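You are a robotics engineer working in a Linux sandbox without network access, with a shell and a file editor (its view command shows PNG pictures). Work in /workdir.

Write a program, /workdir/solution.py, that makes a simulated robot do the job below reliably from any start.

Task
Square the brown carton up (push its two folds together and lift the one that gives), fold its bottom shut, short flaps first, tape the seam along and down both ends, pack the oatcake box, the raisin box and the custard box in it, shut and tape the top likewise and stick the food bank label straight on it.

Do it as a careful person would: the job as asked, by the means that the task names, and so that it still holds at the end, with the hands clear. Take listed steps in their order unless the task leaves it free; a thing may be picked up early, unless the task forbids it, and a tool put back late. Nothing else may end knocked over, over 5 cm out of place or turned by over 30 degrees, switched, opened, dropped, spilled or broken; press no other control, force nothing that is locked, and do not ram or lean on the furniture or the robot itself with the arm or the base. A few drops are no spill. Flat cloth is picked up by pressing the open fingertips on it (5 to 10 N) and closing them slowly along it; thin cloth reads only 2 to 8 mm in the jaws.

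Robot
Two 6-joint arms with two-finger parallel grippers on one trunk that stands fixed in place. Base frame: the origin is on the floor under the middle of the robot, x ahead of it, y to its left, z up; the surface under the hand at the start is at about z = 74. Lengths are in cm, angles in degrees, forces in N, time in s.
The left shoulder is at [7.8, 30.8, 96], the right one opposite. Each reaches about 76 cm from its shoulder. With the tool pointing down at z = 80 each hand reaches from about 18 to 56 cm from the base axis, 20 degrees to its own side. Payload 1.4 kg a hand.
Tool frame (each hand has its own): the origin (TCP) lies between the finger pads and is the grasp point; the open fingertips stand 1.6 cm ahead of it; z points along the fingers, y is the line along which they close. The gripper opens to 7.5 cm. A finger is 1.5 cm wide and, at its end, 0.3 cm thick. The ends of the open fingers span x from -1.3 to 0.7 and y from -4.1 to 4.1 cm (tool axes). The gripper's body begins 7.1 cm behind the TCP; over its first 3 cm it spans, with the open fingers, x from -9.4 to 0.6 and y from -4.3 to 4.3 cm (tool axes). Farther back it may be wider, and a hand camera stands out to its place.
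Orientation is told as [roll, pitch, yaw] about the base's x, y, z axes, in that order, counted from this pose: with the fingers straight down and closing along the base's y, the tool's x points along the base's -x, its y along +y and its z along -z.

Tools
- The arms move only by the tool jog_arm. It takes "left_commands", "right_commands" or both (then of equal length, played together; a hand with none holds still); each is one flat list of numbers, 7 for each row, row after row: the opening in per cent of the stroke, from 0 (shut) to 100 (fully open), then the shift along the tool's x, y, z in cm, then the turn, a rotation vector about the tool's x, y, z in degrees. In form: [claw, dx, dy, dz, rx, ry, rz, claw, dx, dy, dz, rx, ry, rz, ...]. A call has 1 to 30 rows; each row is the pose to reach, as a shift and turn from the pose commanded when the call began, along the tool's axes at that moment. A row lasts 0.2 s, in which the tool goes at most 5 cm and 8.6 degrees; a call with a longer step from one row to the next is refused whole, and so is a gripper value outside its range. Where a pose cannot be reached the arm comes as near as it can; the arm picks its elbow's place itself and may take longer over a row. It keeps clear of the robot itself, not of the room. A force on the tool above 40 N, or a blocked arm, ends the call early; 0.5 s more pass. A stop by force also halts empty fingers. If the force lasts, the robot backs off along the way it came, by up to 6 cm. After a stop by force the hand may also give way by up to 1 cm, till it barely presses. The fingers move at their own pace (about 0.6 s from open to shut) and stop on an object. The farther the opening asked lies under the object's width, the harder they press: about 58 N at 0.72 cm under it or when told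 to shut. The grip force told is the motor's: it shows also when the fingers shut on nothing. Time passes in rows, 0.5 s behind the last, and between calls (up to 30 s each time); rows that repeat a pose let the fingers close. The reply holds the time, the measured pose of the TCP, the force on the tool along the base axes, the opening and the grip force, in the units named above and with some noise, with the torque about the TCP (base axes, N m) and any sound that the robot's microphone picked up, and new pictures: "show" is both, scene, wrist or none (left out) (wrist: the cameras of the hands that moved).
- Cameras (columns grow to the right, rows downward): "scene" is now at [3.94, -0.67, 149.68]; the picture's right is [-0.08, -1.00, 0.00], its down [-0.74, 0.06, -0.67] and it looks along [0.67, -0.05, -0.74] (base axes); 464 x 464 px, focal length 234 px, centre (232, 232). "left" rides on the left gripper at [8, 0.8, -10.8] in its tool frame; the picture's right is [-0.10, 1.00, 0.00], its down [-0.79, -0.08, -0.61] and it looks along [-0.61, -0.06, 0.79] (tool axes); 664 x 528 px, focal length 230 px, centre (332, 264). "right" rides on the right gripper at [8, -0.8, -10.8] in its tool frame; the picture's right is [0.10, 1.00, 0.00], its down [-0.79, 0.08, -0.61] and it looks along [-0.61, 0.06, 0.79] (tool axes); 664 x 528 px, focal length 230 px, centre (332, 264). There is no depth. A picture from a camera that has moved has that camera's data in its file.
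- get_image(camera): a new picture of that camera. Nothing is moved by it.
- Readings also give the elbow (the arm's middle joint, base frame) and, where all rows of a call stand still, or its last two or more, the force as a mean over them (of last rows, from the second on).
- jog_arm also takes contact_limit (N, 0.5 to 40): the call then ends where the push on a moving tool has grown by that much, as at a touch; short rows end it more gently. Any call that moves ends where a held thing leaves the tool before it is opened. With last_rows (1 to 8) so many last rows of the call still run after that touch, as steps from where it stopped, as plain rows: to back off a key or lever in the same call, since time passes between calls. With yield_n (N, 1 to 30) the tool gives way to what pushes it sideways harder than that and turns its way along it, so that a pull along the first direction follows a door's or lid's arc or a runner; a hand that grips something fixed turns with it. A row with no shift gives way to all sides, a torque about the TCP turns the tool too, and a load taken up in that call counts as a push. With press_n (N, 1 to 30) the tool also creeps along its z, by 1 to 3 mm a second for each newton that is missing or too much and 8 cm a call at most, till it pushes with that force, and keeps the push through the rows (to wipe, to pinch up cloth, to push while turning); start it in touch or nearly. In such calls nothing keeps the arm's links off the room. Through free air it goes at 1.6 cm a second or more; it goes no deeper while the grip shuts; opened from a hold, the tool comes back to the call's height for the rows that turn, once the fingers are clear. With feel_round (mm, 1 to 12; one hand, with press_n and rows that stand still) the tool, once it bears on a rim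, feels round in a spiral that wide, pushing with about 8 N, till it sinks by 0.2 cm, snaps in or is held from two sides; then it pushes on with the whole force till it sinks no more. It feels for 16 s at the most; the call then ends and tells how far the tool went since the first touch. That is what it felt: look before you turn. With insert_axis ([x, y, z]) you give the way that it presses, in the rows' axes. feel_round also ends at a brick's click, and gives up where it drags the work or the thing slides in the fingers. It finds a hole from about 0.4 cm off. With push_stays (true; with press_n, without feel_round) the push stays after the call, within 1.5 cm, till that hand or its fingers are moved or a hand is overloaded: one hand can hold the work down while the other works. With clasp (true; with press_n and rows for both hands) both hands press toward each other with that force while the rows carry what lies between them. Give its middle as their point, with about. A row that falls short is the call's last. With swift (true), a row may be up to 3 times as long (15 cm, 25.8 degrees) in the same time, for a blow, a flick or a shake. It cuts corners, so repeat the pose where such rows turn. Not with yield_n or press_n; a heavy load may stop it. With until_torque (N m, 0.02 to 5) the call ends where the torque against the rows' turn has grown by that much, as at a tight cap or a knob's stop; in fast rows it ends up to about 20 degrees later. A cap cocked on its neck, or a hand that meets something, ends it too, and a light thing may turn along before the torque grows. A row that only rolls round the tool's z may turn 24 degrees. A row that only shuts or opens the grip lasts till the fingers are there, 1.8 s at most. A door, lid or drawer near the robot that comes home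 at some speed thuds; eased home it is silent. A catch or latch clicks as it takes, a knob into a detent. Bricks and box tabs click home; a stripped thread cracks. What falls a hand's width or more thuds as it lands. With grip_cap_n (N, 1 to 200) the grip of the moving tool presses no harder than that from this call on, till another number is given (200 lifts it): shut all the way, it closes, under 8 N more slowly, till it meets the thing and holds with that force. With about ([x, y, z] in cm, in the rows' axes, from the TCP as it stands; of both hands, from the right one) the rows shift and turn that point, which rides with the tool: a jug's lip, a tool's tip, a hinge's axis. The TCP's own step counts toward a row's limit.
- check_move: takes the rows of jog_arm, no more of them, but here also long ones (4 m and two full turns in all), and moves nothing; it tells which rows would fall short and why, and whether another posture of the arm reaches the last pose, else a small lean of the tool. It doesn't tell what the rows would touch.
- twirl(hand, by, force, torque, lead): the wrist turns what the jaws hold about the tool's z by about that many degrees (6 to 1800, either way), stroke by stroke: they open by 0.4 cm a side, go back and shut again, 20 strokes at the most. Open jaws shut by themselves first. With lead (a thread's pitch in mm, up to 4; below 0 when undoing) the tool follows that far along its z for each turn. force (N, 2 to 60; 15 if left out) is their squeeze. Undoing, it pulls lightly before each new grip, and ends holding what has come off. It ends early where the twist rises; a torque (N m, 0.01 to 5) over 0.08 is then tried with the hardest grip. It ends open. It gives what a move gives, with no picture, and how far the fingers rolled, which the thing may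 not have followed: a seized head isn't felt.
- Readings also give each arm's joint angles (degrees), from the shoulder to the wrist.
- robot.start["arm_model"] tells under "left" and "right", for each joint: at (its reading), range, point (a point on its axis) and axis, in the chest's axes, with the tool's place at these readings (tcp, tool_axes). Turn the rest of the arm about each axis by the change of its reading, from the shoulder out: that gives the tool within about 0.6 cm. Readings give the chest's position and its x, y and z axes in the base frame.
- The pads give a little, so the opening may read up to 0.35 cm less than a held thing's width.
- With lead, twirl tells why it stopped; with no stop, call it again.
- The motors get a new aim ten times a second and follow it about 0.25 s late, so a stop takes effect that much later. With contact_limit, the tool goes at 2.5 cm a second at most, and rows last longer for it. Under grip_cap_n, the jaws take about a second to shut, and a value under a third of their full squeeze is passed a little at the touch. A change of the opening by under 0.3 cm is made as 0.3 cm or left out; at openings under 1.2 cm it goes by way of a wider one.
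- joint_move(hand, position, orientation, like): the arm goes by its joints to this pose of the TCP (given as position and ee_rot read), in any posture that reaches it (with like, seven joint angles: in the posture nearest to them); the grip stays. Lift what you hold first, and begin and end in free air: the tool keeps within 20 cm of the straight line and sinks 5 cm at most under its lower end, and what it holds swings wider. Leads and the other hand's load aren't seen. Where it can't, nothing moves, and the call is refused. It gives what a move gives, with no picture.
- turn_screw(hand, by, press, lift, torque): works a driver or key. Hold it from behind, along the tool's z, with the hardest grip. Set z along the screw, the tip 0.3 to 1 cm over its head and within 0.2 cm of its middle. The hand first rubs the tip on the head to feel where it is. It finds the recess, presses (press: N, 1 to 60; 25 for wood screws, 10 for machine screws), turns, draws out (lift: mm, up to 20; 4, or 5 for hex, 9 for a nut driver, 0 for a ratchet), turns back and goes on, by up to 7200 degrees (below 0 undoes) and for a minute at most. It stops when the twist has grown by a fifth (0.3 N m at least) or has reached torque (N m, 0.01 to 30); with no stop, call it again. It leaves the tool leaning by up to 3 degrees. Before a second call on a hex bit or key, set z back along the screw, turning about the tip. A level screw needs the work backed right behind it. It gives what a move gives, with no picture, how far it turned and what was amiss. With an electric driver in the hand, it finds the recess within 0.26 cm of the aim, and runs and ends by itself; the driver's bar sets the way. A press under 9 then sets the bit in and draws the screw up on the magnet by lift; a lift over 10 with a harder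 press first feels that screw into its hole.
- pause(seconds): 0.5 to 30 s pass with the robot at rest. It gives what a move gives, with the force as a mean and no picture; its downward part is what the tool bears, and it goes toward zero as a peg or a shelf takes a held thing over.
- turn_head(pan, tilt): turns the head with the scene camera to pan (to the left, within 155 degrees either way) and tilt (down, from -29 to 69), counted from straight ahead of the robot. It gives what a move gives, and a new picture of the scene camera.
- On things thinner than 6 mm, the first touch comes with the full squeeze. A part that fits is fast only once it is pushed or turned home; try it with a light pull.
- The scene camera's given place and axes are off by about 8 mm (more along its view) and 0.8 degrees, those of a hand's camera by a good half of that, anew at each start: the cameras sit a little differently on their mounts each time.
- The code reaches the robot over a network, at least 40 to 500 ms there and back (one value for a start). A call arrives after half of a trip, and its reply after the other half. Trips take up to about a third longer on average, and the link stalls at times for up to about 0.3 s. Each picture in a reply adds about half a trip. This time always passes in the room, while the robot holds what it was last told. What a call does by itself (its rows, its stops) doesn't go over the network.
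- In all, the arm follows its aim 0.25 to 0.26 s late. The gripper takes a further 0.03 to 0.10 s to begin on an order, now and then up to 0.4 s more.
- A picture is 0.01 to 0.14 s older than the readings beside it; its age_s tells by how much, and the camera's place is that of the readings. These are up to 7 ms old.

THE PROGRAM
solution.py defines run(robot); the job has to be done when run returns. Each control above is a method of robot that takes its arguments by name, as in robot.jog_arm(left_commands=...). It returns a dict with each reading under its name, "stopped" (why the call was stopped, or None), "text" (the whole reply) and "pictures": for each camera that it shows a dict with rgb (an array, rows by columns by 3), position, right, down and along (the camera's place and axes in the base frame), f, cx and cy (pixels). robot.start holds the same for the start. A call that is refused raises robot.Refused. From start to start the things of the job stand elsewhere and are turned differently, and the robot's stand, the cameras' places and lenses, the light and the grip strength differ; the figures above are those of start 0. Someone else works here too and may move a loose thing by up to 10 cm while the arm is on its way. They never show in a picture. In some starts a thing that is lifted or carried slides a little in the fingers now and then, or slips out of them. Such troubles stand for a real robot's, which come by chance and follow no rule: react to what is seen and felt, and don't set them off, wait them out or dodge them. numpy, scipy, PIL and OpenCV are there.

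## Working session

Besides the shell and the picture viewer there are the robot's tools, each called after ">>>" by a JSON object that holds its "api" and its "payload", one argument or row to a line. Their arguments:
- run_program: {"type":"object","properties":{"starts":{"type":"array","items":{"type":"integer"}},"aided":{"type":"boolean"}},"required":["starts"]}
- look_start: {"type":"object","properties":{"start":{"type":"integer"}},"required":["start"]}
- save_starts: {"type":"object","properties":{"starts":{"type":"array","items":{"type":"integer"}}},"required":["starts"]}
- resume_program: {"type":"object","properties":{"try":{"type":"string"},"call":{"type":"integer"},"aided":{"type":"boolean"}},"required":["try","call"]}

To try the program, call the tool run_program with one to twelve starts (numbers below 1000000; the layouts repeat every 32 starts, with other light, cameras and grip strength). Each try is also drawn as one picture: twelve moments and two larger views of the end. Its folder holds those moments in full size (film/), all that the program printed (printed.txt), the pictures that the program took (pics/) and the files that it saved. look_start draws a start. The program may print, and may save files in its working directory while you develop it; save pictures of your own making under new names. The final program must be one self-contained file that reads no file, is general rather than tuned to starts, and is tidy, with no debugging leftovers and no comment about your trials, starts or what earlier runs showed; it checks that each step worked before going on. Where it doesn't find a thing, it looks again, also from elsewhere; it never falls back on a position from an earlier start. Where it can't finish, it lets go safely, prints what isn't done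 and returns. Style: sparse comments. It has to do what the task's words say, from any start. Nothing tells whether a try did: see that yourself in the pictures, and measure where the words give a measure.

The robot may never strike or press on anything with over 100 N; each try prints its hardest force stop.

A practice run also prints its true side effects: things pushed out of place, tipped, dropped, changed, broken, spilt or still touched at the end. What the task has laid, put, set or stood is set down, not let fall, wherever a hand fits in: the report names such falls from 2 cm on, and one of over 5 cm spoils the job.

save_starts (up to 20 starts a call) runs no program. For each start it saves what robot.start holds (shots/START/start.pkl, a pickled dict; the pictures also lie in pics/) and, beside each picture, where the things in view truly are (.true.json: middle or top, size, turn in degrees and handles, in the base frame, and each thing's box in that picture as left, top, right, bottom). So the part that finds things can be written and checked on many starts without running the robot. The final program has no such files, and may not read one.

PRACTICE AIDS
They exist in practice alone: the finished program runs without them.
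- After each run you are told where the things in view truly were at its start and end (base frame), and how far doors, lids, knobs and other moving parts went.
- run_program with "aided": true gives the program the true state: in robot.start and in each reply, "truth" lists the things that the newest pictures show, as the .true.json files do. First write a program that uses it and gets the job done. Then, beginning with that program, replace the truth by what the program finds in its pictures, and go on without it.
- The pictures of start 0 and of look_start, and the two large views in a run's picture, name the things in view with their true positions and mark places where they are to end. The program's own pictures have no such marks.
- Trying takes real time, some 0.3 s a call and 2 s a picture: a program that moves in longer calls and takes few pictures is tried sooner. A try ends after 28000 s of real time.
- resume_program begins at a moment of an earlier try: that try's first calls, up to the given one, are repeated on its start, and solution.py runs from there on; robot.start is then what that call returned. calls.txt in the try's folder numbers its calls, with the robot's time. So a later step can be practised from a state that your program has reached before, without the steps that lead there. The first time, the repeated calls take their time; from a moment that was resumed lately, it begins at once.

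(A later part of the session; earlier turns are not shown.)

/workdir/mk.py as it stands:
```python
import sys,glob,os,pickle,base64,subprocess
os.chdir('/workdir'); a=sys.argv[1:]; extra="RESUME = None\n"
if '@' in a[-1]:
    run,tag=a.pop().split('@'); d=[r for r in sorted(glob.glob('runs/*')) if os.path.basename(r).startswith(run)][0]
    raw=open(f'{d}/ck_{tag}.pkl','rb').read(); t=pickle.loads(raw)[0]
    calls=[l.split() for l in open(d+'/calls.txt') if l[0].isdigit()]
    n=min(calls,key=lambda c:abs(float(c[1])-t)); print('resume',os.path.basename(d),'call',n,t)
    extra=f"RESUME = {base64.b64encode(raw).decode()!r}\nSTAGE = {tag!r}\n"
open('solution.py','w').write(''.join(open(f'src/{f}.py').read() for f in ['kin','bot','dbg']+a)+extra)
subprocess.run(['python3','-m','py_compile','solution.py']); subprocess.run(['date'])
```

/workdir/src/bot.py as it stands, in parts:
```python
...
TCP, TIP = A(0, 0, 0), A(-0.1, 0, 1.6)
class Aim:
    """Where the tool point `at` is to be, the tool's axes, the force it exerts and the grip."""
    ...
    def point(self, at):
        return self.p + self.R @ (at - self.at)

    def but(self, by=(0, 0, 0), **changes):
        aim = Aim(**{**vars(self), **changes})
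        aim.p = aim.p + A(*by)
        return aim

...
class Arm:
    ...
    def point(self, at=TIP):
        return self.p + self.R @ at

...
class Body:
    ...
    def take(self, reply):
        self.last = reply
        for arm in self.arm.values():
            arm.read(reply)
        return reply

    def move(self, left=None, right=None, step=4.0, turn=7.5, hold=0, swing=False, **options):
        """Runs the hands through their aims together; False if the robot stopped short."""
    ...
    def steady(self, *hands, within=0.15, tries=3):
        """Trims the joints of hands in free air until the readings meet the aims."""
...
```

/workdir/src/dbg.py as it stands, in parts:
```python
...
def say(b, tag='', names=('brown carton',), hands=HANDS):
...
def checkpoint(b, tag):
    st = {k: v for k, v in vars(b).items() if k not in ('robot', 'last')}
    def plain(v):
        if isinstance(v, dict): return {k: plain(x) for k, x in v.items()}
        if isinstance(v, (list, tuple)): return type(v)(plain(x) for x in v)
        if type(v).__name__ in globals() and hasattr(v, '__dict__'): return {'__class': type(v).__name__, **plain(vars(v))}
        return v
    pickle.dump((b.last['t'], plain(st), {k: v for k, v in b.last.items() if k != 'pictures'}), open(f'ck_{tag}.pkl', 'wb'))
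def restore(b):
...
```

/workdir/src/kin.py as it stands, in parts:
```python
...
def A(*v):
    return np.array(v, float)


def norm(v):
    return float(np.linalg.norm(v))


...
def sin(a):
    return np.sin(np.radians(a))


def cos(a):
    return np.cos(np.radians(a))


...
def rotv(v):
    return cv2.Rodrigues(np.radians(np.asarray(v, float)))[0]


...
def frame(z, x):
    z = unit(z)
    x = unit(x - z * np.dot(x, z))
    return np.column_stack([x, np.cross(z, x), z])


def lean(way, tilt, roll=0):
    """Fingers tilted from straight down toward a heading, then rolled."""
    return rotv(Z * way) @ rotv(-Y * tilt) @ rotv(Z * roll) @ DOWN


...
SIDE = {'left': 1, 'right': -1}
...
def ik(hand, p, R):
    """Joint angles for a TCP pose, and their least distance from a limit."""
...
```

View /workdir/tmp/m.png

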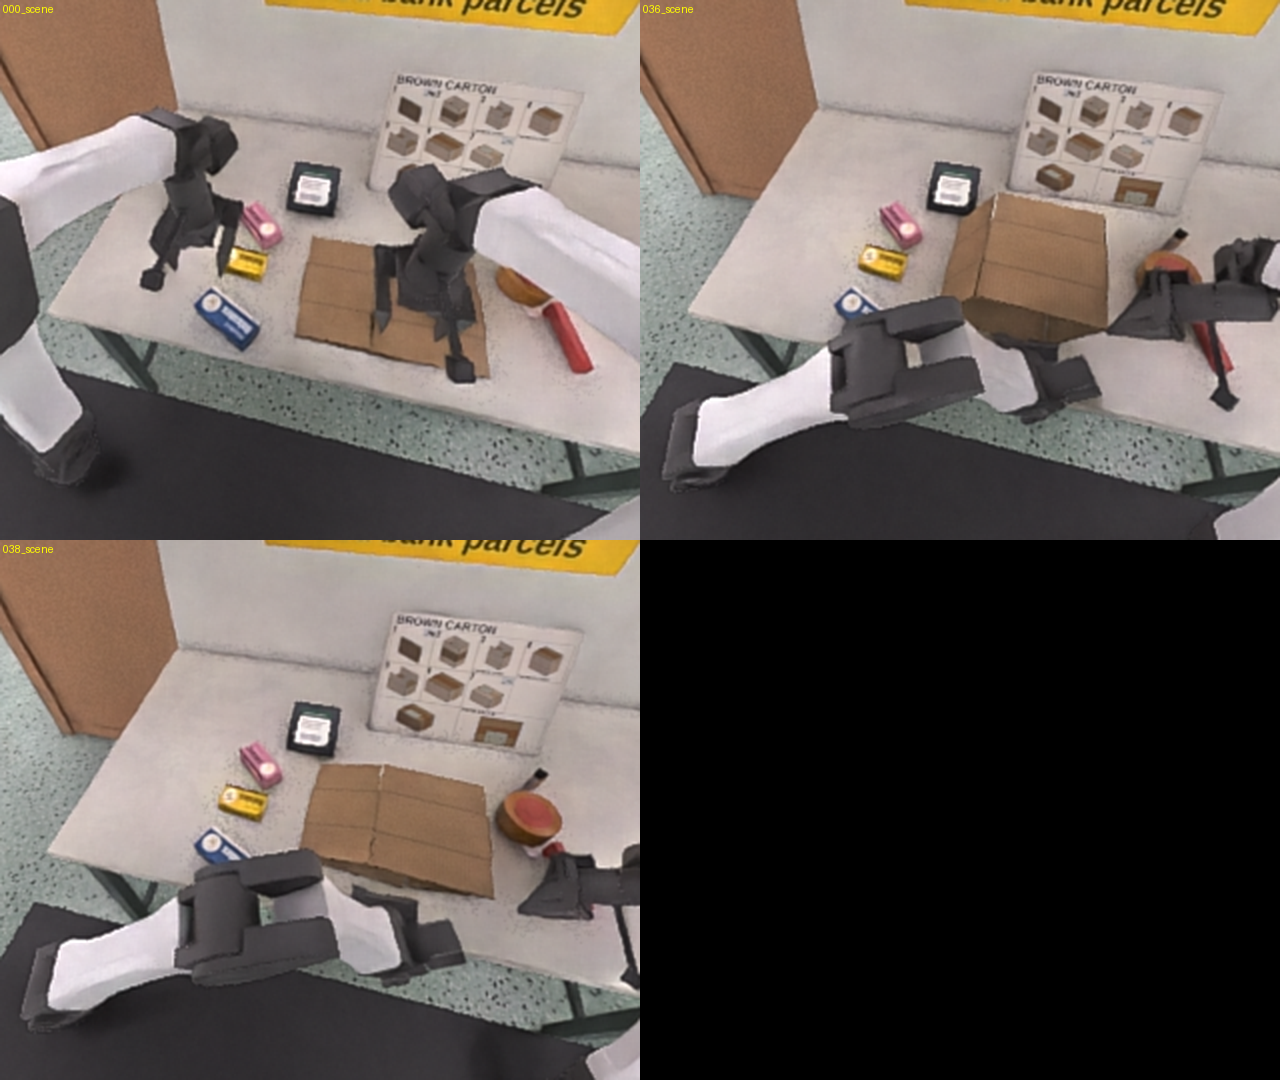

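```bash
cd /workdir; cat tmp/gk.py | head -20; python3 - <<'EOF'
import json,numpy as np
for n in range(32):
    T={}
    for c in ['scene','left','right']:
        for t in json.load(open(f'/workdir/shots/{n}/pics/000_{c}.true.json'))['things']: T[t['name']]=t
    def g(k):
        t=T.get(k)
        return '   -    -    - ' if not t else '%3.0f %4.0f %4.0f  '%(t['centre'][0],t['centre'][1],t['yaw'])
    k='brown carton'
    print('%2d'%n,'C',g(k),'o',g('oatcake box'),'r',g('raisin box'),'c',g('custard box'),'L',g('food bank label'),'G',g('red tape gun'))
print(T['red tape gun'],T['brown carton'],T['food bank label'])
EOF
```

```text
import sys,json; sys.path.insert(0,'src')
from kin import *
np.set_printoptions(precision=0,suppress=True,linewidth=200)
def truth(n):
    T={}
    for c in ['left','right','scene']:
        for t in json.load(open(f'/workdir/shots/{n}/pics/000_{c}.true.json'))['things']: T[t['name']]=t
    return T
if __name__=='__main__':
  for n in range(32):
    T=truth(n); g=T.get('red tape gun'); c=T['brown carton']
    if not g: print(n,'nogun'); continue
    a=np.radians(g['yaw']+10); xg=A(np.cos(a),np.sin(a),0); p=A(*g['handles'][0])+2*xg
    s=f"{n:2d} c{A(*c['centre'][:2])} {c['yaw']:4.0f} h{p[:2]} {g['yaw']:4.0f} |"
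    for sg in (1,-1):
        for gam in (90,60,45,30):
            z=np.cos(np.radians(gam))*xg-np.sin(np.radians(gam))*Z
            q,m=ik('right',p,frame(z,sg*(xg+Z*(gam<90))))
            s+=f" {m:4.0f}"
        s+=' |'
 0 C  48  -18  -92   o  40   10   91   r  54   11   98   c  52   -1  171   L  76   -3  -64   G    -    -    - 
 1 C  52  -22  -90   o  40    3  114   r  51    0  -94   c  62   -1  -52   L  74  -10  -90   G    -    -    - 
 2 C  37  -12  -90   o  26    6  -99   r  37    6   72   c  48   11 -106   L  59    0  -90   G  43  -50   10  
 3 C  47   -8  -90   o  34   17   64   r  48   17   84   c  59   16 -134   L  69    5  -90   G  53  -45   10  
 4 C  41  -18  -84   o  40   10 -120   r  51    5   99   c  63    7  -34   L  70  -11  -64   G    -    -    - 
 5 C  47   -7  -93   o  38   20  -72   r  48   13  -81   c  51   29 -107   L  61   10 -124   G    -    -    - 
 6 C  47   -2  -90   o  35   26  -80   r  46   18    4   c  54   30   -5   L  69   10  -90   G  53  -40   10  
 7 C  44   -7  -69   o  40   14  -96   r  50   12  -80   c  57   26  -90   L  72   13  -94   G    -    -    - 
 8 C  38   -4  -60   o  31   27  -86   r  40   18 -109   c  52   27  120   L  61    8  -76   G  42  -38   11  
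 9 C  46  -17  -54   o  30   14  -58   r  45   18  -12   c  53    5   50   L  67    3  -73   G  53  -52   24  
10 C  41   -7  -90   o  32   23   75   r  49   12  -51   c  63   17    4   L  64    5  -90   G  48  -45   10  
11 C  46  -15  -91   o  36   20 -100   r  49    7   25   c  48   21  -47   L  70    0 -110   G    -    -    - 
12 C  42  -18  -90   o  31    6  -97   r  39    7  -88   c  49    8 -112   L  64   -5  -90   G  48  -55   10  
13 C  42  -18  -90   o  29   12 -104   r  41    5  -94   c  52    9   53   L  64   -5  -90   G  48  -55   10  
14 C  42  -18  -90   o  30   14  -99   r  29    2   -4   c  58    8  157   L  64   -5  -90   G  48  -55   10  
15 C  49   -5  -80   o  42   23   94   r  56   14 -126   c  60   26 -169   L  77   13 -120   G    -    -    - 
16 C    -    -    -  o  44   20  -78   r  47    8 -179   c  62   21  148   L  70   -2  -93   G    -    -    - 
17 C  33  -13  -89   o  26    7 -102   r  38    6  -94   c  54   11  171   L  54   -8  -88   G    -    -    - 
18 C  39  -16  -97   o  27   14   83   r  38    6  -98   c  47    7  -91   L  60    6  -56   G  41  -54   25  
19 C  36   -8  -59   o  30   16  -30   r  42   22  -84   c  54   17  -84   L  68    7  -65   G  48  -45   30  
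20 C  45   -2  -70   o  32   18  -85   r  48   26  -84   c  63   21    7   L  63    5  -59   G  49  -42   -8  
21 C  45   -4  -64   o  40   24   80   r  50   17 -104   c  59   22  -95   L  71   16 -119   G  52  -44   14  
22 C  48  -13  -80   o  31    8  -90   r  40   11  -74   c  50   16  100   L  60    8  -98   G  49  -50    3  
23 C  42  -16  -97   o  31   14  -79   r  42   14   64   c  54    6 -113   L  68   -3  -98   G    -    -    - 
24 C  45  -11  -92   o  40   21  104   r  52   24  -35   c  50   10   95   L  65    6  -73   G  49  -49   20  
25 C  34   -6  -88   o  25   31  -91   r  32   17  126   c  49   24 -117   L  57    0  -92   G  41  -41   25  
26 C  53  -19  -93   o  40   10 -100   r  50    4   97   c  62   11  155   L  71  -15  -88   G    -    -    - 
27 C  44   -4  -91   o  36   20  -87   r  47   26   72   c  58   18    4   L  69   10  -90   G  53  -40   10  
28 C  38  -12  -71   o  29   20  -75   r  40   16   70   c  53   12  -89   L  67    8 -102   G    -    -    - 
29 C  45   -2  -99   o  31   19   97   r  42   18  -70   c  53   26  123   L  66   21 -111   G  46  -42   28  
30 C  52  -12  -90   o  40   19 -124   r  53    8 -132   c  68   13   50   L  74    0  -90   G    -    -    - 
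31 C  48  -24  -79   o  45   -2  -84   r  58   14   69   c  56   -3  168   L  70  -15  -87   G    -    -    - Traceback (most recent call last):
  File "<stdin>", line 11, in <module>
KeyError: 'red tape gun'
```

```bash
cd /workdir; cat > src/exp11.py <<'EOF'
def run(robot):
    b = Body(robot); restore(b)
    x, y, zl, zr = b.v
    xr = 39.0
    def R(th, out=0, f=0):
        tilt = np.interp(th, [0, 30, 90, 140], [48, 45, 15, -5])
        up = np.interp(th, [0, 20, 60], [0, 0.8, 1.6])
        M = rotv([tilt, 0, 0]) @ lean(0, 10)
        at = TIP + A(0, 0.35 * up, -up)
        return Aim((xr, y + 15 * (1 - cos(th)) - out, zr + 15 * sin(th) + 0.7 * sin(th)), M, at, f=(0, f, -f * th / 130), grip=0)
    print(b.right.R @ Y)
    b.move(right=R(0, 0.5)); 
    b.move(right=[R(t, 0, 6) for t in (3, 10, 20, 30, 45, 60, 75)], step=1.2); say(b, 75)
    for top in (90, 110, 125, 140):
        if not b.move(right=[R(t, 0, 6) for t in (top - 15, top)], step=1.2, show='scene'): break
        say(b, top)
        b.move(right=[R(t, 1) for t in (top - 15, top - 30, top - 45, top - 55)], step=1.5); say(b, 'off')
        b.move(right=[R(t, 0, 3) for t in (top - 45, top - 30, top - 15)], step=1.5)
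    b.move(right=[R(t, 1) for t in (top - 30, top - 45, top - 55)] + [R(top - 55, 5)], step=1.5); say(b, 'off')
    b.move(b.left.aim.but((-3, 0, 3), f=(0, 0, 0)), step=1, show='scene'); say(b, 'off')
    checkpoint(b, 'square')
EOF
python3 mk.py exp11 025@pin; python3 dry.py 3 | grep -E "MARGIN|UNREACH"
```

```text
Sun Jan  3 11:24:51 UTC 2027
resume 025_start3 call ['23', '44.7', 's', 'jog_arm'] 44.7
MARGIN end t 87.7
```

>>> {"api": "resume_program", "payload": {
  "try": "025_start3",
  "call": 23,
  "aided": true
}}

```text
start 3: the program ran to its end; ended at 83 s after 14 calls; force stops 0; side effects: none; picture: runs/026_start3/film.png
truly, at the start (base frame, cm): brown carton middle [47.0, -7.5, 74.2], turned -90.0 degrees; oatcake box middle [34.4, 17.0, 76.0], turned 64.0 degrees; brown carton inside top [42.5, -7.5, 81.8], turned -90.0 degrees; raisin box middle [47.7, 17.2, 75.8], turned 84.0 degrees; custard box middle [58.7, 15.9, 76.1], turned -134.0 degrees; food bank label middle [69.0, 5.0, 81.5], turned -90.0 degrees; brown carton front bottom flap middle [38.1, -7.5, 74.2], turned to 0.0 degrees (shut 90.0, open 0.0); brown carton back bottom flap middle [38.1, -22.5, 75.1], turned to 0.0 degrees (shut 90.0, open 0.0); brown carton left bottom flap middle [38.5, -4.0, 74.8], turned to 0.0 degrees (shut 90.0, open 0.0); brown carton back wall middle [47.0, -22.5, 75.1], turned to 178.0 degrees (shut 90.0, open 0.0); brown carton left wall middle [47.0, -4.0, 74.8], turned to 2.0 degrees (shut 90.0, open 0.0); brown carton front top flap middle [55.9, -7.5, 74.2], turned to 0.0 degrees (shut 90.0, open 0.0); brown carton left top flap middle [55.5, -4.0, 74.8], turned to 0.0 degrees (shut 90.0, open 0.0); brown carton back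 top flap middle [55.9, -22.5, 75.1], turned to 0.0 degrees (shut 90.0, open 0.0); red tape gun middle [53.4, -44.6, 76.9], turned 10.0 degrees
truly, at the end (base frame, cm): brown carton middle [50.5, -7.8, 74.2], turned -93.0 degrees; oatcake box middle [34.4, 17.0, 76.0], turned 64.0 degrees; brown carton inside top [46.1, -7.5, 81.9], turned -93.0 degrees; raisin box middle [47.7, 17.2, 75.8], turned 84.0 degrees; custard box middle [58.7, 15.9, 76.1], turned -134.0 degrees; food bank label middle [69.0, 5.0, 81.7], turned -90.0 degrees; brown carton right bottom flap middle [41.3, -19.7, 81.7], turned to 1.2 degrees (shut 90.0, open 0.0); brown carton front bottom flap middle [41.6, -7.3, 74.2], turned to -0.0 degrees (shut 90.0, open 0.0); brown carton right wall middle [49.8, -20.3, 81.7], turned to 79.8 degrees (shut 90.0, open 0.0); brown carton back bottom flap middle [41.5, -9.9, 89.4], turned to -1.0 degrees (shut 90.0, open 0.0); brown carton left bottom flap middle [42.6, 2.6, 81.8], turned to -0.1 degrees (shut 90.0, open 0.0); brown carton back wall middle [50.4, -10.4, 89.3], turned to 100.2 degrees (shut 90.0, open 0.0); brown carton left wall middle [51.0, 2.1, 81.8], turned to 79.8 degrees (shut 90.0, open 0.0); brown carton right top flap middle [58.3, -20.7, 81.7], turned to -0.0 degrees (shut 90.0, open 0.0); brown carton back top flap middle [59.2, -10.9, 89.4], turned to -1.1 degrees (shut 90.0, open 0.0); brown carton front top flap middle [59.4, -8.3, 74.2], turned to 0.0 degrees (shut 90.0, open 0.0)
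truly, parts that move: brown carton front bottom flap turns from 90 (shut) to 0 (open) degrees: 0 at the start, -0.9 to 1.9 on the way, -0 at the end; brown carton back bottom flap turns from 90 (shut) to 0 (open) degrees: 0 at the start, -1.1 to 0 on the way, -1 at the end; brown carton left bottom flap turns from 90 (shut) to 0 (open) degrees: 0 at the start, -0.1 to 0 on the way, -0.1 at the end; brown carton back wall turns from 90 (shut) to 0 (open) degrees: 178 at the start, 47.1 to 178 on the way, 100.2 at the end; brown carton left wall turns from 90 (shut) to 0 (open) degrees: 2 at the start, 2 to 132.9 on the way, 79.8 at the end; brown carton front top flap turns from 90 (shut) to 0 (open) degrees: 0 at the start, 0 to 0 on the way, 0 at the end; brown carton left top flap turns from 90 (shut) to 0 (open) degrees: 0 at the start, -1.5 to 4.4 on the way, -1.5 at the end; brown carton back top flap turns from 90 (shut) to 0 (open) degrees: 0 at the start, -1.1 to 0 on the way, -1.1 at the end
[0.  0.7 0.7]
[75] t51 L[38.7 -8.8 74.3] e[ 0.2 0.2 -0.6] F[-5 3 20] R[ 38.2 -21.1 88.8] e[-0.8 1. -1.1] F[ 3 -3 -1] bbf=-1 bw=103 fbf=2 lw=77 |brown [50.5, -7.8, 74.3] y-93 t2
[90] t53 L[38.7 -8.8 74.3] e[ 0.2 0.2 -0.6] F[-4 2 19] R[ 38.1 -17.2 89.1] e[-0.9 1. -1.3] F[-1 -4 -1] bbf=-1 bw=88 fbf=1 ltf=1 lw=92 rbf=7 |brown [50.5, -7.8, 74.2] y-93 t1
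[off] t56 L[38.7 -8.8 74.3] e[ 0.2 0.2 -0.6] F[-3 4 20] R[ 38.7 -31.6 83.3] e[-0.3 -0.1 -0.4] F[-6 4 0] bbf=-1 bw=146 ltf=-1 lw=34 rbf=1 |brown [50.5, -7.8, 74.2] y-93 t0
[110] t61 L[38.7 -8.8 74.3] e[ 0.2 0.2 -0.6] F[-5 3 20] R[ 38.3 -11.9 88. ] e[-0.7 1.2 -1.4] F[-6 -4 -1] bbf=-1 bw=65 ltf=4 lw=115 rbf=6 |brown [50.5, -7.8, 74.6] y-93 t2
[off] t64 L[38.7 -8.8 74.3] e[ 0.2 0.2 -0.6] F[-4 4 19] R[ 38.6 -27.9 87. ] e[-0.4 -0.1 -0.6] F[-6 3 0] bbf=-1 bw=127 ltf=-1 lw=53 rbf=1 |brown [50.5, -7.8, 74.2] y-93 t0
[125] t70 L[38.7 -8.8 74.3] e[ 0.2 0.2 -0.6] F[-5 2 20] R[38.2 -8.6 86.3] e[-0.8 1.1 -1.3] F[-4 -8 2] bbf=-1 btf=-1 bw=48 fbf=-1 ltf=4 lw=132 rbf=4 rw=132 |brown [50.5, -7.8, 74.9] y-93 t3
[off] t73 L[38.7 -8.8 74.3] e[ 0.2 0.2 -0.6] F[-4 2 18] R[ 38.9 -24.5 88.8] e[-0.1 -0.2 -0.7] F[-3 2 0] bbf=-1 btf=-1 bw=107 ltf=-2 lw=73 rbf=2 rw=73 |brown [50.5, -7.8, 74.2] y-93 t0
   ! right hand out of reach, approached as far as the arm can: row 5 (row 5: the arm would meet the other arm; short by 0.9 cm and 1.0 degrees)
[off] t81 L[38.7 -8.8 74.3] e[ 0.2 0.2 -0.6] F[-4 2 18] R[ 39. -23.1 89.4] e[ 0.  1.4 -0.9] F[-1 1 -1] bbf=-1 btf=-1 bw=98 ltf=-2 lw=82 rbf=1 rw=82 |brown [50.5, -7.8, 74.2] y-93 t0
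[off] t83 L[35.3 -8.3 77.1] e[-0.2 0.7 -0.7] F[ 1 -1 -2] R[ 39. -23.2 89.4] e[ 0.  1.3 -0.9] F[-1 1 -1] bbf=-1 btf=-1 bw=100 ltf=-2 lw=80 rbf=1 |brown [50.5, -7.8, 74.2] y-93 t0
```

```bash
cd /workdir; cat > tmp/flip.py <<'EOF'
import sys; sys.path.insert(0,'src')
from kin import *
np.set_printoptions(precision=0,suppress=True,linewidth=200)
def pose(h,c,beta,a,s,yaw=0):
    n=-SIDE[h]*Y; d=A(sin(beta),0,cos(beta)); W=rotv(Z*yaw)
    R=W@frame(n*cos(a)+d*sin(a), s*(d*cos(a)-n*sin(a)))
    return c-W@n*11-R[:,2]*1.6,R
for c in [(40,-5),(45,-10),(45,-18),(50,-10)]:
  for a in (25,40):
    for s in (1,-1):
      for z in (84,90):
        out=f'c{c} a{a} s{s:2d} z{z} '
        for h in ('left','right'):
            out+=' |'+''.join('%4.0f'%ik(h,*pose(h,A(*c,z),b,a,s))[1] for b in range(45,226,15))
        print(out)
EOF
python3 tmp/flip.py
```

```text
c(40, -5) a25 s 1 z84  | -60 -56 -48 -36 -19   4  24  31  31  27  23  19  16 | -80 -73 -61 -42 -14  17  22  22  23  23  23  11  -8
c(40, -5) a25 s 1 z90  | -58 -51 -41 -24  -1  19  26  35  31  27  23  19  13 | -80 -70 -55 -29   7  17  22  22  23  23  18   1 -16
c(40, -5) a25 s-1 z84  | -53 -43 -32 -19  -4  13  15  11   8   6   6   7   9 | -76 -62 -44 -19   9  16  18  20  22  24  26  17   4
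c(40, -5) a25 s-1 z90  | -48 -37 -23  -9   8  19  15  11   8   6   6   7   9 | -72 -57 -36  -9  15  16  18  20  22  24  23   9  -4
c(40, -5) a40 s 1 z84  | -65 -61 -54 -40 -18  11  23  33  46  42  37  26   1 | -79 -75 -68 -53 -26   9  18  30  36  36  30   9 -12
c(40, -5) a40 s 1 z90  | -64 -59 -47 -27   2  18  27  39  48  42  37  15  -9 | -80 -74 -63 -40  -0  11  23  36  36  36  18  -1 -22
c(40, -5) a40 s-1 z84  | -63 -55 -44 -29 -10  12  15  12  10  10  10  12  13 | -77 -67 -52 -32  -5  25  31  36  36  35  33  15  -1
c(40, -5) a40 s-1 z90  | -60 -50 -36 -18   5  19  15  12  10  10  10  12   4 | -75 -62 -45 -20  12  24  32  36  36  35  22   6 -10
c(45, -10) a25 s 1 z84  | -43 -38 -30 -19  -4  15  34  40  35  30  25  20  15 | -82 -73 -56 -26  12   8   5   5   7   9   7 -13 -39
c(45, -10) a25 s 1 z90  | -40 -33 -23  -9  10  29  41  40  35  30  25  20  15 | -81 -70 -50 -15  12   8   5   5   7   9  -4 -22 -55
c(45, -10) a25 s-1 z84  | -36 -27 -17  -6   7  15   9   4  -1  -5  -8  -9  -7 | -76 -63 -42  -6   9  12  16  19  23  25  11  -3 -16
c(45, -10) a25 s-1 z90  | -31 -21 -10   3  17  15   9   4  -1  -5  -8  -9  -7 | -73 -59 -36   2   9  12  16  19  23  17   3 -10 -22
c(45, -10) a40 s 1 z84  | -48 -44 -35 -21  -1  22  40  50  51  44  38  18 -47 | -75 -69 -57 -37  -5  22  23  23  23  23  13 -11 -65
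c(45, -10) a40 s 1 z90  | -47 -41 -29 -11  13  34  43  55  51  44  33   6 -68 | -75 -67 -51 -24  14  24  23  23  23  23   2 -23 -83
c(45, -10) a40 s-1 z84  | -47 -39 -28 -14   3  16  11   7   4   2   2   3   6 | -71 -59 -42 -17  14  27  30  33  36  35  16  -2 -21
c(45, -10) a40 s-1 z90  | -44 -34 -21  -4  15  16  11   7   4   2   2   3  -2 | -69 -56 -35  -7  25  27  30  33  36  24   7 -11 -28
c(45, -18) a25 s 1 z84  | -30 -26 -19  -9   4  20  36  49  43  36  30  23  17 |-105-108-111 -16 -59 -49 -38 -28 -19 -11 -13 -32 -81
c(45, -18) a25 s 1 z90  | -28 -22 -13   0  15  32  48  49  43  36  30  23  17 |-106-107-109 -22 -59 -49 -38 -28 -19 -11 -23 -45 -93
c(45, -18) a25 s-1 z84  | -24 -17  -9   1  11  11   2  -6 -13 -21 -27 -33 -39 | -92 -90 -90 -37   5  11  17  22  13   3  -8 -19 -31
c(45, -18) a25 s-1 z90  | -19 -11  -2   9  19  11   2  -6 -13 -21 -27 -33 -39 | -91 -88 -88 -41   5  11  17  14   5  -5 -15 -26 -36
c(45, -18) a40 s 1 z84  | -36 -31 -23  -9   9  29  50  62  57  48  40  19 -59 | -86 -80 -65 -31  11   1  -1   0   3   6  -2 -26 -93
c(45, -18) a40 s 1 z90  | -35 -28 -17  -0  20  42  55  65  57  48  38 -10 -79 | -87 -79 -60 -19  11   1  -1   0   3   6 -13 -49-110
c(45, -18) a40 s-1 z84  | -36 -29 -19  -6   9  11   4  -2  -7 -11 -13 -13 -11 | -79 -70 -51 -11  13  19  26  32  34  18   1 -16 -44
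c(45, -18) a40 s-1 z90  | -33 -24 -12   3  19  11   4  -2  -7 -11 -13 -13 -11 | -78 -68 -46  -1  13  19  26  32  24   8  -8 -25 -52
c(50, -10) a25 s 1 z84  | -34 -29 -20  -9   6  24  41  37  33  29  24  20 -32 | -68 -59 -42 -15  14  12   9   8   9  11  -5 -56-120
c(50, -10) a25 s 1 z90  | -31 -24 -14   0  17  36  41  37  33  29  24  20 -49 | -68 -56 -36  -5  14  12   9   8   9   8 -16 -74-133
c(50, -10) a25 s-1 z84  | -26 -17  -7   4  17  16  11   6   2  -2  -4  -4  -2 | -60 -48 -27   4  11  13  16  19  23  17   0 -17 -46
c(50, -10) a25 s-1 z90  | -22 -12  -1  12  22  16  11   6   2  -2  -4  -4  -2 | -59 -44 -22  10  11  13  16  19  23   9  -7 -24 -48
c(50, -10) a40 s 1 z84  | -39 -35 -26 -12   7  30  50  55  49  43  30 -39-134 | -63 -56 -44 -23   6  25  24  24  24  24   1 -66-147
c(50, -10) a40 s 1 z90  | -39 -32 -20  -2  19  43  50  55  49  43  17 -66-155 | -63 -54 -38 -12  21  25  24  24  24  16 -13 -91-165
c(50, -10) a40 s-1 z84  | -37 -29 -18  -4  13  17  12   9   6   5   5   6 -40 | -58 -47 -30  -6  22  28  31  34  36  27   6 -22 -79
c(50, -10) a40 s-1 z90  | -34 -24 -11   5  22  17  12   9   6   5   5   5 -52 | -56 -43 -24   2  26  28  31  34  36  18  -4 -37 -88
```

```bash
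cd /workdir; cat > src/exp12.py <<'EOF'
def run(robot):
    b = Body(robot); restore(b)
    x, y, zl, zr = b.v
    xr = 39.0
    def R(th, out=0, f=0):
        tilt = np.interp(th, [0, 30, 90, 140], [48, 45, 15, 10])
        up = np.interp(th, [0, 20, 60], [0, 0.8, 1.0])
        M = rotv([tilt, 0, 0]) @ lean(0, 5)
        at = TIP + A(0, 0.35 * up, -up)
        return Aim((xr, y + 15 * (1 - cos(th)) - out, zr + 15 * sin(th) + 0.7 * sin(th)), M, at, f=(0, f, -f * th / 130), grip=0)
    b.move(right=R(0, 0.5))
    b.move(right=[R(t, 0, 6) for t in (3, 10, 20, 30, 45, 60, 75, 90, 105)], step=1.5); say(b, 105)
    for k in range(3):
        b.take(robot.pause(seconds=(2, 25, 25)[k])); say(b, 'held')
        b.move(right=[R(t, 1) for t in (90, 75, 60, 45)], step=2.5); say(b, 'off')
        b.take(robot.pause(seconds=5)); say(b, 'rest')
        if k < 2: b.move(right=[R(t, 0, 6) for t in (60, 75, 90, 105)], step=2)
    b.move([b.left.aim.but(f=(0, 0, 0)), b.left.aim.but((-3, 2, 4), f=(0, 0, 0))], R(45, 4), step=1.5, show='scene'); say(b, 'off')
    b.take(robot.pause(seconds=20)); say(b, 'rest')
    checkpoint(b, 'square')
EOF
python3 mk.py exp12 025@pin; python3 dry.py 3 | grep -E "MARGIN|UNREACH"
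```

```text
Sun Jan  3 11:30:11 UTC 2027
resume 025_start3 call ['23', '44.7', 's', 'jog_arm'] 44.7
MARGIN end t 67.9
```

>>> {"api": "resume_program", "payload": {
  "try": "025_start3",
  "call": 23,
  "aided": true
}}

```text
start 3: the program ran to its end; ended at 161 s after 15 calls; force stops 0; side effects: none; picture: runs/027_start3/film.png
truly, at the start (base frame, cm): brown carton middle [47.0, -7.5, 74.2], turned -90.0 degrees; oatcake box middle [34.4, 17.0, 76.0], turned 64.0 degrees; brown carton inside top [42.5, -7.5, 81.8], turned -90.0 degrees; raisin box middle [47.7, 17.2, 75.8], turned 84.0 degrees; custard box middle [58.7, 15.9, 76.1], turned -134.0 degrees; food bank label middle [69.0, 5.0, 81.5], turned -90.0 degrees; brown carton front bottom flap middle [38.1, -7.5, 74.2], turned to 0.0 degrees (shut 90.0, open 0.0); brown carton back bottom flap middle [38.1, -22.5, 75.1], turned to 0.0 degrees (shut 90.0, open 0.0); brown carton left bottom flap middle [38.5, -4.0, 74.8], turned to 0.0 degrees (shut 90.0, open 0.0); brown carton back wall middle [47.0, -22.5, 75.1], turned to 178.0 degrees (shut 90.0, open 0.0); brown carton left wall middle [47.0, -4.0, 74.8], turned to 2.0 degrees (shut 90.0, open 0.0); brown carton front top flap middle [55.9, -7.5, 74.2], turned to 0.0 degrees (shut 90.0, open 0.0); brown carton left top flap middle [55.5, -4.0, 74.8], turned to 0.0 degrees (shut 90.0, open 0.0); brown carton back top flap middle [55.9, -22.5, 75.1], turned to 0.0 degrees (shut 90.0, open 0.0); red tape gun middle [53.4, -44.6, 76.9], turned 10.0 degrees
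truly, at the end (base frame, cm): brown carton middle [50.5, -7.9, 74.2], turned -93.0 degrees; oatcake box middle [34.4, 17.0, 76.0], turned 64.0 degrees; brown carton inside top [46.0, -7.7, 81.9], turned -93.0 degrees; raisin box middle [47.7, 17.2, 75.8], turned 84.0 degrees; custard box middle [58.7, 15.9, 76.1], turned -134.0 degrees; food bank label middle [69.0, 5.0, 81.5], turned -90.0 degrees; brown carton front bottom flap middle [41.6, -7.4, 74.2], turned to -0.0 degrees (shut 90.0, open 0.0); brown carton left bottom flap middle [42.4, 0.1, 81.0], turned to -0.1 degrees (shut 90.0, open 0.0); brown carton right bottom flap middle [41.1, -22.1, 80.9], turned to 1.4 degrees (shut 90.0, open 0.0); brown carton back bottom flap middle [41.2, -14.6, 87.8], turned to -0.7 degrees (shut 90.0, open 0.0); brown carton right wall middle [49.6, -22.7, 80.9], turned to 61.3 degrees (shut 90.0, open 0.0); brown carton left wall middle [50.9, -0.4, 81.0], turned to 61.3 degrees (shut 90.0, open 0.0); brown carton back wall middle [50.0, -15.1, 87.7], turned to 118.7 degrees (shut 90.0, open 0.0); red tape gun middle [53.4, -44.6, 76.9], turned 10.0 degrees; brown carton left top flap middle [59.4, -0.8, 81.1], turned to -0.4 degrees (shut 90.0, open 0.0); brown carton back top flap middle [58.9, -15.6, 87.7], turned to 0.0 degrees (shut 90.0, open 0.0)
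truly, parts that move: brown carton front bottom flap turns from 90 (shut) to 0 (open) degrees: 0 at the start, 0 to 0.7 on the way, -0 at the end; brown carton back bottom flap turns from 90 (shut) to 0 (open) degrees: 0 at the start, -0.7 to 0 on the way, -0.7 at the end; brown carton left bottom flap turns from 90 (shut) to 0 (open) degrees: 0 at the start, -0.1 to 0 on the way, -0.1 at the end; brown carton back wall turns from 90 (shut) to 0 (open) degrees: 178 at the start, 68.8 to 178 on the way, 118.7 at the end; brown carton left wall turns from 90 (shut) to 0 (open) degrees: 2 at the start, 2 to 111.2 on the way, 61.3 at the end; brown carton front top flap turns from 90 (shut) to 0 (open) degrees: 0 at the start, 0 to 0 on the way, 0 at the end; brown carton left top flap turns from 90 (shut) to 0 (open) degrees: 0 at the start, -0.7 to 4.9 on the way, -0.4 at the end; brown carton back top flap turns from 90 (shut) to 0 (open) degrees: 0 at the start, 0 to 0 on the way, 0 at the end
[105] t51 L[38.6 -8.9 74.3] e[ 0.1 0.1 -0.6] F[-5 2 20] R[ 38.5 -13.3 88.5] e[-0.5 1. -1.4] F[ 0 -3 1] bbf=-1 bw=71 ltf=5 lw=109 rbf=6
[held] t54 L[38.6 -8.9 74.3] e[ 0.1 0.1 -0.6] F[-4 2 21] R[ 38.5 -13.3 88.5] e[-0.5 1. -1.4] F[-2 -2 0] bbf=-1 bw=71 ltf=5 lw=109 rbf=6
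[off] t57 L[38.6 -8.9 74.3] e[ 0.1 0.1 -0.6] F[-4 4 18] R[ 38.7 -30.1 85.4] e[-0.3 -0.2 -0.4] F[-6 4 1] bbf=-1 bw=126 lw=54 rbf=1
[rest] t62 L[38.6 -8.9 74.3] e[ 0.1 0.1 -0.6] F[-3 3 19] R[ 38.8 -30.1 85.4] e[-0.2 -0.2 -0.4] F[-4 1 0] bbf=-1 bw=126 lw=54 rbf=1
[held] t91 L[38.7 -8.9 74.3] e[ 0.1 0.1 -0.6] F[-3 2 20] R[ 38.4 -13.1 88.5] e[-0.6 1.2 -1.3] F[-3 -3 0] bbf=-1 bw=69 fbf=1 ltf=3 lw=111 rbf=5
[off] t94 L[38.7 -8.9 74.3] e[ 0.1 0.1 -0.6] F[-4 4 19] R[ 38.7 -30.  85.3] e[-0.3 -0.2 -0.5] F[-2 1 0] bbf=-1 bw=119 ltf=-1 lw=61 rbf=1
[rest] t100 L[38.7 -8.9 74.3] e[ 0.1 0.1 -0.6] F[-4 3 20] R[ 38.8 -30.  85.3] e[-0.2 -0.2 -0.5] F[-4 2 0] bbf=-1 bw=119 ltf=-1 lw=61 rbf=1
[held] t128 L[38.7 -8.9 74.3] e[ 0.2 0.1 -0.6] F[-4 3 20] R[ 38.5 -13.1 88.5] e[-0.5 1.3 -1.4] F[-4 -3 -1] bbf=-1 bw=69 fbf=1 ltf=3 lw=111 rbf=4
[off] t131 L[38.7 -8.9 74.3] e[ 0.2 0.1 -0.6] F[-4 3 19] R[ 38.7 -30.  85.4] e[-0.3 -0.2 -0.4] F[-6 3 1] bbf=-1 bw=119 lw=61 rbf=1
[rest] t137 L[38.7 -8.9 74.3] e[ 0.2 0.1 -0.6] F[-3 2 19] R[ 38.7 -30.  85.4] e[-0.3 -0.2 -0.4] F[-4 1 1] bbf=-1 bw=119 lw=61 rbf=1
[off] t140 L[35.6 -6.8 78.4] e[ 0.  0.2 -0.5] F[1 2 0] R[ 38.7 -33.  85.3] e[-0.3 -0.2 -0.5] F[-4 3 0] bbf=-1 bw=119 lw=61 rbf=1
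[rest] t161 L[35.5 -6.6 78.4] e[-0.  0.4 -0.5] F[ 1 -1 -2] R[ 38.7 -33.  85.3] e[-0.3 -0.2 -0.5] F[-4 4 0] bbf=-1 bw=119 lw=61 rbf=1
```

```bash
cd /workdir; cat > src/exp13.py <<'EOF'
def run(robot):
    b = Body(robot); restore(b)
    def hand(h, c, beta, yaw, out=0, f=0, spin=0):
        a, s = 40, SIDE[h]
        W = rotv(Z * yaw); n = -s * Y; d = A(sin(beta), 0, cos(beta))
        R = W @ frame(n * cos(a) + d * sin(a), s * (d * cos(a) - n * sin(a))) @ rotv(-Z * s * spin)
        return Aim(c - W @ n * (11.3 + out), R, f=W @ n * f + Z * (f > 0) * 0.75, grip=0)
    both = lambda *a, **k: (hand('left', *a, **k), hand('right', *a, **k))
    c = A(50.0, -9.1, 82.2)
    b.move(b.left.aim.but((-2, 12, 10)), b.right.aim.but((0, -8, 3)))
    b.move(*both(c + Z * 8, 125, -3, 6), swing=True); say(b, 'over')
    b.move(*both(c, 112, -3, 2)); b.steady('left', 'right'); say(b, 'near')
    b.move(*both(c, 112, -3, -0.7), step=0.7); say(b, 'touch')
    w = (norm(b.left.point() - b.right.point())) / 2 - 11.3
    b.move(*both(c, 112, -3, w, 7), show='scene'); say(b, 'clasp')
    c2 = A(44, -7, 91)
    b.move(*both(A(47, -8, 88), 115, -3, w, 7), step=2, show='scene'); say(b, 'lift')
    b.move(*both(c2, 150, -3, w, 7), step=2, show='scene'); say(b, 'half')
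    b.move(*both(c2, 187, -3, w, 7), step=2, show='scene'); say(b, 'cone')
    b.move(*both(c2, 187, -3, w, 7, 20), step=2, show='scene'); say(b, 'spin')
    b.move(*both(c2 - Z * 4.4, 187, -3, w, 7, 20), step=1, show='scene'); say(b, 'down')
    b.move(*both(c2 - Z * 4.4, 187, -3, w, 0, 20), step=1)
    b.move(*both(c2 - Z * 4.4, 187, -3, 4, 0, 20), step=1, show='scene'); say(b, 'off')
    checkpoint(b, 'stand')
EOF
python3 mk.py exp13 026@square; python3 dry.py 3 | grep -E "MARGIN|UNREACH"
```

```text
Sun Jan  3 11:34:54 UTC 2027
resume 026_start3 call ['37', '83.2', 's', 'jog_arm'] 83.2
MARGIN end t 105.7
```

>>> {"api": "resume_program", "payload": {
  "try": "026_start3",
  "call": 37,
  "aided": true
}}

```text
start 3: the program ran to its end; ended at 108 s after 15 calls; force stops 0; side effects: none; picture: runs/028_start3/film.png
truly, at the start (base frame, cm): brown carton middle [47.0, -7.5, 74.2], turned -90.0 degrees; oatcake box middle [34.4, 17.0, 76.0], turned 64.0 degrees; brown carton inside top [42.5, -7.5, 81.8], turned -90.0 degrees; raisin box middle [47.7, 17.2, 75.8], turned 84.0 degrees; custard box middle [58.7, 15.9, 76.1], turned -134.0 degrees; food bank label middle [69.0, 5.0, 81.5], turned -90.0 degrees; brown carton front bottom flap middle [38.1, -7.5, 74.2], turned to 0.0 degrees (shut 90.0, open 0.0); brown carton back bottom flap middle [38.1, -22.5, 75.1], turned to 0.0 degrees (shut 90.0, open 0.0); brown carton left bottom flap middle [38.5, -4.0, 74.8], turned to 0.0 degrees (shut 90.0, open 0.0); brown carton back wall middle [47.0, -22.5, 75.1], turned to 178.0 degrees (shut 90.0, open 0.0); brown carton left wall middle [47.0, -4.0, 74.8], turned to 2.0 degrees (shut 90.0, open 0.0); brown carton front top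 flap middle [55.9, -7.5, 74.2], turned to 0.0 degrees (shut 90.0, open 0.0); brown carton left top flap middle [55.5, -4.0, 74.8], turned to 0.0 degrees (shut 90.0, open 0.0); brown carton back top flap middle [55.9, -22.5, 75.1], turned to 0.0 degrees (shut 90.0, open 0.0); red tape gun middle [53.4, -44.6, 76.9], turned 10.0 degrees
truly, at the end (base frame, cm): oatcake box middle [34.4, 17.1, 76.0], turned 63.0 degrees; brown carton inside top [41.1, -1.1, 81.8], turned -90.0 degrees; raisin box middle [47.7, 17.2, 75.8], turned 84.0 degrees; food bank label middle [69.0, 5.0, 81.5], turned -90.0 degrees; brown carton left wall middle [45.5, 6.5, 81.0], turned to 61.3 degrees (shut 90.0, open 0.0); brown carton left bottom flap middle [37.0, 6.4, 81.0], turned to 1.5 degrees (shut 90.0, open 0.0); brown carton left top flap middle [54.0, 6.5, 81.0], turned to 1.2 degrees (shut 90.0, open 0.0); brown carton right wall middle [45.6, -15.8, 80.9], turned to 61.3 degrees (shut 90.0, open 0.0); brown carton right bottom flap middle [37.1, -15.8, 80.9], turned to 1.1 degrees (shut 90.0, open 0.0); brown carton back wall middle [45.6, -8.3, 87.7], turned to 118.7 degrees (shut 90.0, open 0.0); brown carton back bottom flap middle [36.7, -8.3, 87.8], turned to -0.8 degrees (shut 90.0, open 0.0); brown carton right top flap middle [54.1, -15.8, 80.8], turned to -0.0 degrees (shut 90.0, open 0.0); brown carton front bottom flap middle [36.6, -1.1, 74.2], turned to 0.3 degrees (shut 90.0, open 0.0); brown carton back top flap middle [54.4, -8.2, 87.8], turned to -0.9 degrees (shut 90.0, open 0.0); red tape gun middle [53.4, -44.6, 76.9], turned 10.0 degrees; label feeder middle [71.6, 5.0, 77.7], turned -90.0 degrees
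truly, parts that move: brown carton front bottom flap turns from 90 (shut) to 0 (open) degrees: 0 at the start, -0.9 to 1.9 on the way, 0.3 at the end; brown carton back bottom flap turns from 90 (shut) to 0 (open) degrees: 0 at the start, -1.1 to 0 on the way, -0.8 at the end; brown carton left bottom flap turns from 90 (shut) to 0 (open) degrees: 0 at the start, -0.1 to 1.5 on the way, 1.5 at the end; brown carton back wall turns from 90 (shut) to 0 (open) degrees: 178 at the start, 47.1 to 178 on the way, 118.7 at the end; brown carton left wall turns from 90 (shut) to 0 (open) degrees: 2 at the start, 2 to 132.9 on the way, 61.3 at the end; brown carton front top flap turns from 90 (shut) to 0 (open) degrees: 0 at the start, 0 to 0 on the way, 0 at the end; brown carton left top flap turns from 90 (shut) to 0 (open) degrees: 0 at the start, -1.5 to 4.4 on the way, 1.2 at the end; brown carton back top flap turns from 90 (shut) to 0 (open) degrees: 0 at the start, -1.1 to 0 on the way, -0.9 at the end
[over] t88 L[50.8 8.3 89.8] e[-0.1 0.1 -0.4] F[ 2 -2 0] R[ 49.2 -25.1 89.6] e[ 0.1 1.2 -0.6] F[ 5 -1 -1] bbf=-1 btf=-1 bw=102 ltf=-2 lw=78 rbf=1 |brown [50.7, -8.1, 74.2] y-91 t0
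[near] t93 L[50.8 4.1 82.3] e[ 0.1 -0.1 0.1] F[-1 1 3] R[ 49.8 -22.5 83. ] e[ 0.5 -0.1 0.8] F[1 0 0] bbf=-1 btf=-1 bw=100 ltf=-1 lw=80 rbf=1 |brown [50.7, -7.4, 74.2] y-92 t0
[touch] t94 L[50.9 2.2 82.1] e[ 0.3 0.7 -0.1] F[-1 3 2] R[ 50.3 -20.4 82.6] e[ 0.8 -0.7 0.4] F[ 0 -3 3] bbf=-1 btf=-1 bw=110 ltf=-1 lw=70 rbf=1 |brown [50.9, -6.8, 75.3] y-91 t6
[clasp] t96 L[49.1 -0.3 83.2] e[-1.5 -2.4 1. ] F[ 2 0 -6] R[ 48.8 -19.  83.1] e[-0.7 1.4 0.9] F[-2 0 -2] bbf=-1 btf=-1 bw=132 ltf=-1 lw=48 rbf=1
[lift] t97 L[46.  0.3 89.3] e[-1.6 -3.  1.3] F[ 3 -1 -5] R[ 45.1 -17.4 88.8] e[-1.3 1.9 0.8] F[ 3 -1 -6] bbf=-1 btf=-1 bw=134 ltf=-1 lw=46 rbf=1 |brown [45.4, -3.1, 79.6] y-83 t21
[half] t99 L[43.6 1.1 92.8] e[-1. -3.2 1.8] F[-3 0 -2] R[ 41.7 -16.2 93.4] e[-1.7 2.1 2.4] F[-2 0 -2] bbf=-1 btf=-1 bw=108 lbf=2 ltf=1 lw=72 rbf=1
[cone] t101 L[44.  1.3 92.8] e[-0.6 -3.  1.8] F[-9 0 -2] R[ 42.6 -16.2 95.1] e[-0.9 2.1 4.1] F[-5 3 -1] bbf=-1 btf=-1 bw=108 lbf=2 ltf=1 lw=72 rbf=1
[spin] t103 L[44.  1.4 92.7] e[-0.6 -2.9 1.7] F[-5 1 0] R[ 42.5 -16.1 94.6] e[-0.9 2.2 3.6] F[-1 0 -2] bbf=-1 btf=-1 bw=108 lbf=2 ltf=1 lw=72 rbf=1
[down] t105 L[44.1 1.3 88.4] e[-0.4 -3.  1.8] F[-4 1 2] R[ 42.9 -16.1 90.4] e[-0.5 2.2 3.8] F[0 0 2] bbf=-1 btf=-1 bw=114 lbf=2 ltf=1 lw=66 rbf=1
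[off] t108 L[44.7 8.3 86.1] e[-0.1 -0. -0.5] F[-1 0 -1] R[ 42.8 -21.8 89.2] e[-0.4 0.5 2.6] F[-4 2 0] bbf=-1 btf=-1 bw=119 lbf=2 ltf=1 lw=61 rbf=1
```

View /workdir/runs/028_start3/film.png

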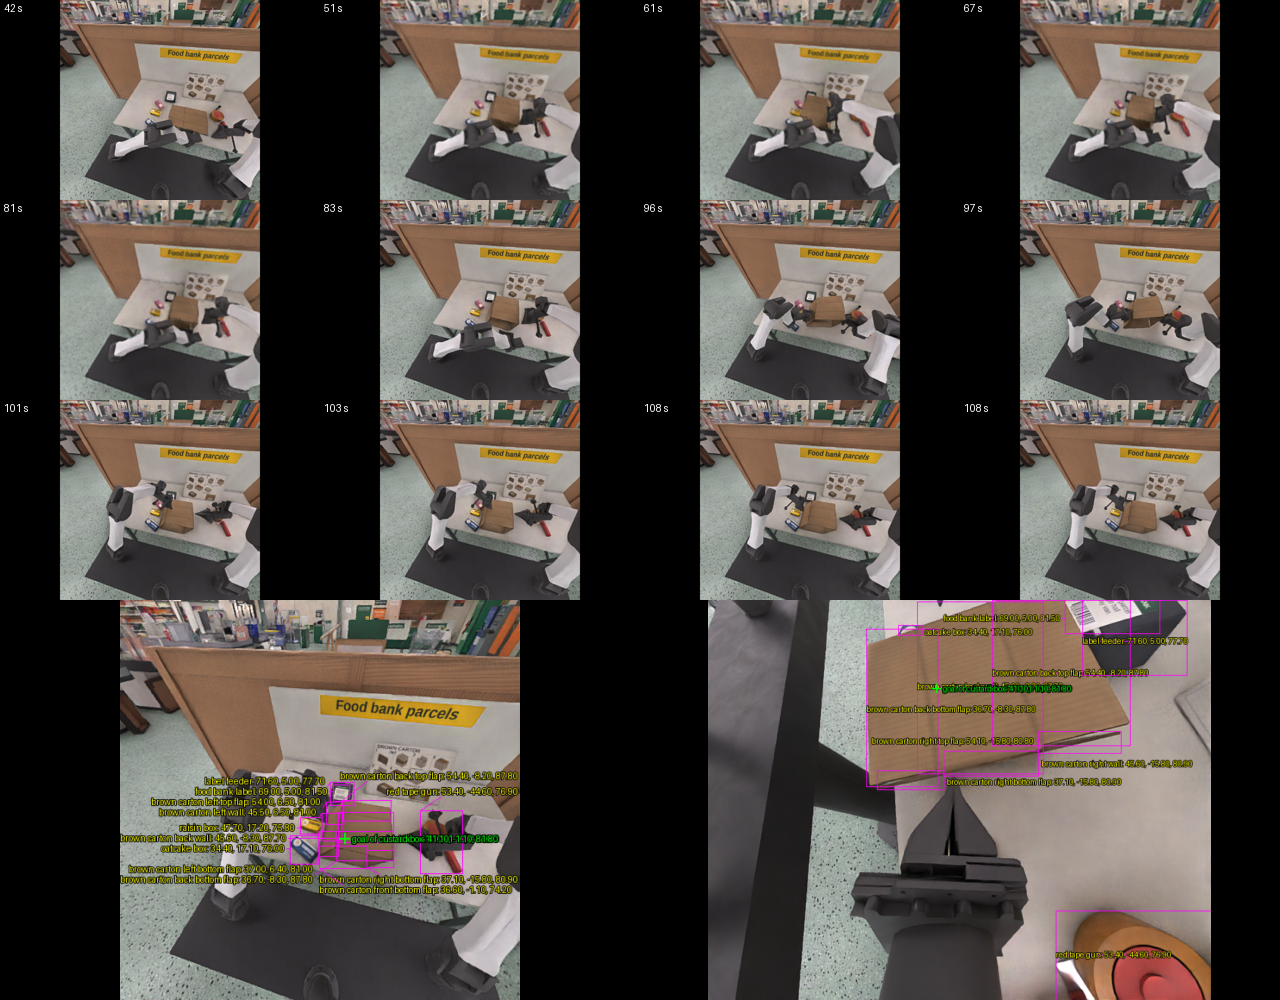

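```bash
cd /workdir; cat > src/exp13.py <<'EOF'
def run(robot):
    b = Body(robot); restore(b)
    def hand(h, c, beta, yaw, out=0, f=0):
        a, s = 32, SIDE[h]
        W = rotv(Z * yaw); n = -s * Y; d = A(sin(beta), 0, cos(beta))
        R = W @ frame(n * cos(a) + d * sin(a), s * (d * cos(a) - n * sin(a)))
        return Aim(c - W @ n * (11.5 + out), R, f=W @ n * f + Z * (f > 0) * 0.75, grip=100)
    both = lambda *a, **k: (hand('left', *a, **k), hand('right', *a, **k))
    c = A(50.5, -7.9, 82.2)
    b.move(b.left.aim.but((-2, 12, 10)), b.right.aim.but((0, -6, 6)))
    b.move(hand('left', c + Z * 8, 120, -3, 4), hand('right', c + Z * 8, 120, -3, 12), swing=True); say(b, 'over')
    b.move(hand('left', c, 107, -3, 0), hand('right', c - Z * 0.8, 107, -3, 8.5), show='scene'); b.steady('left', 'right'); say(b, 'near')
    b.move(hand('left', c, 107, -3, -1.5), hand('right', c - Z * 0.8, 107, -3, 5), step=1, show='scene'); say(b, 'touch')
    b.move(*both(c, 107, -3, -0.7), step=1, show='scene'); say(b, 'square')
    w = (norm(b.left.point() - b.right.point())) / 2 - 11.5
    b.move(*both(c, 107, -3, w, 8), show='scene'); say(b, 'clasp')
    c2 = A(43, -6, 90.5)
    b.move(*both(A(48, -7.5, 87), 110, -3, w, 8), step=2, show='scene'); say(b, 'lift')
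    b.move(*both(c2, 150, -3, w, 8), step=2, show='scene'); say(b, 'half')
    b.move(*both(c2, 195, -3, w, 8), step=2, show='scene'); say(b, 'cone')
    b.move(*both(c2 - Z * 3.8, 195, -3, w, 8), step=1, show='scene'); say(b, 'down')
    b.move(*both(c2 - Z * 3.8, 195, -3, w, 0), step=1)
    b.move(*both(c2 - Z * 3.8, 190, -3, 4, 0), step=1, show='scene'); say(b, 'off')
    checkpoint(b, 'stand')
EOF
python3 mk.py exp13 027@square; python3 dry.py 3 | grep -E "MARGIN|UNREACH"
```

```text
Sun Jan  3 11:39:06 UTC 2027
resume 027_start3 call ['38', '160.9', 's', 'pause'] 160.9
MARGIN end t 184.2
```

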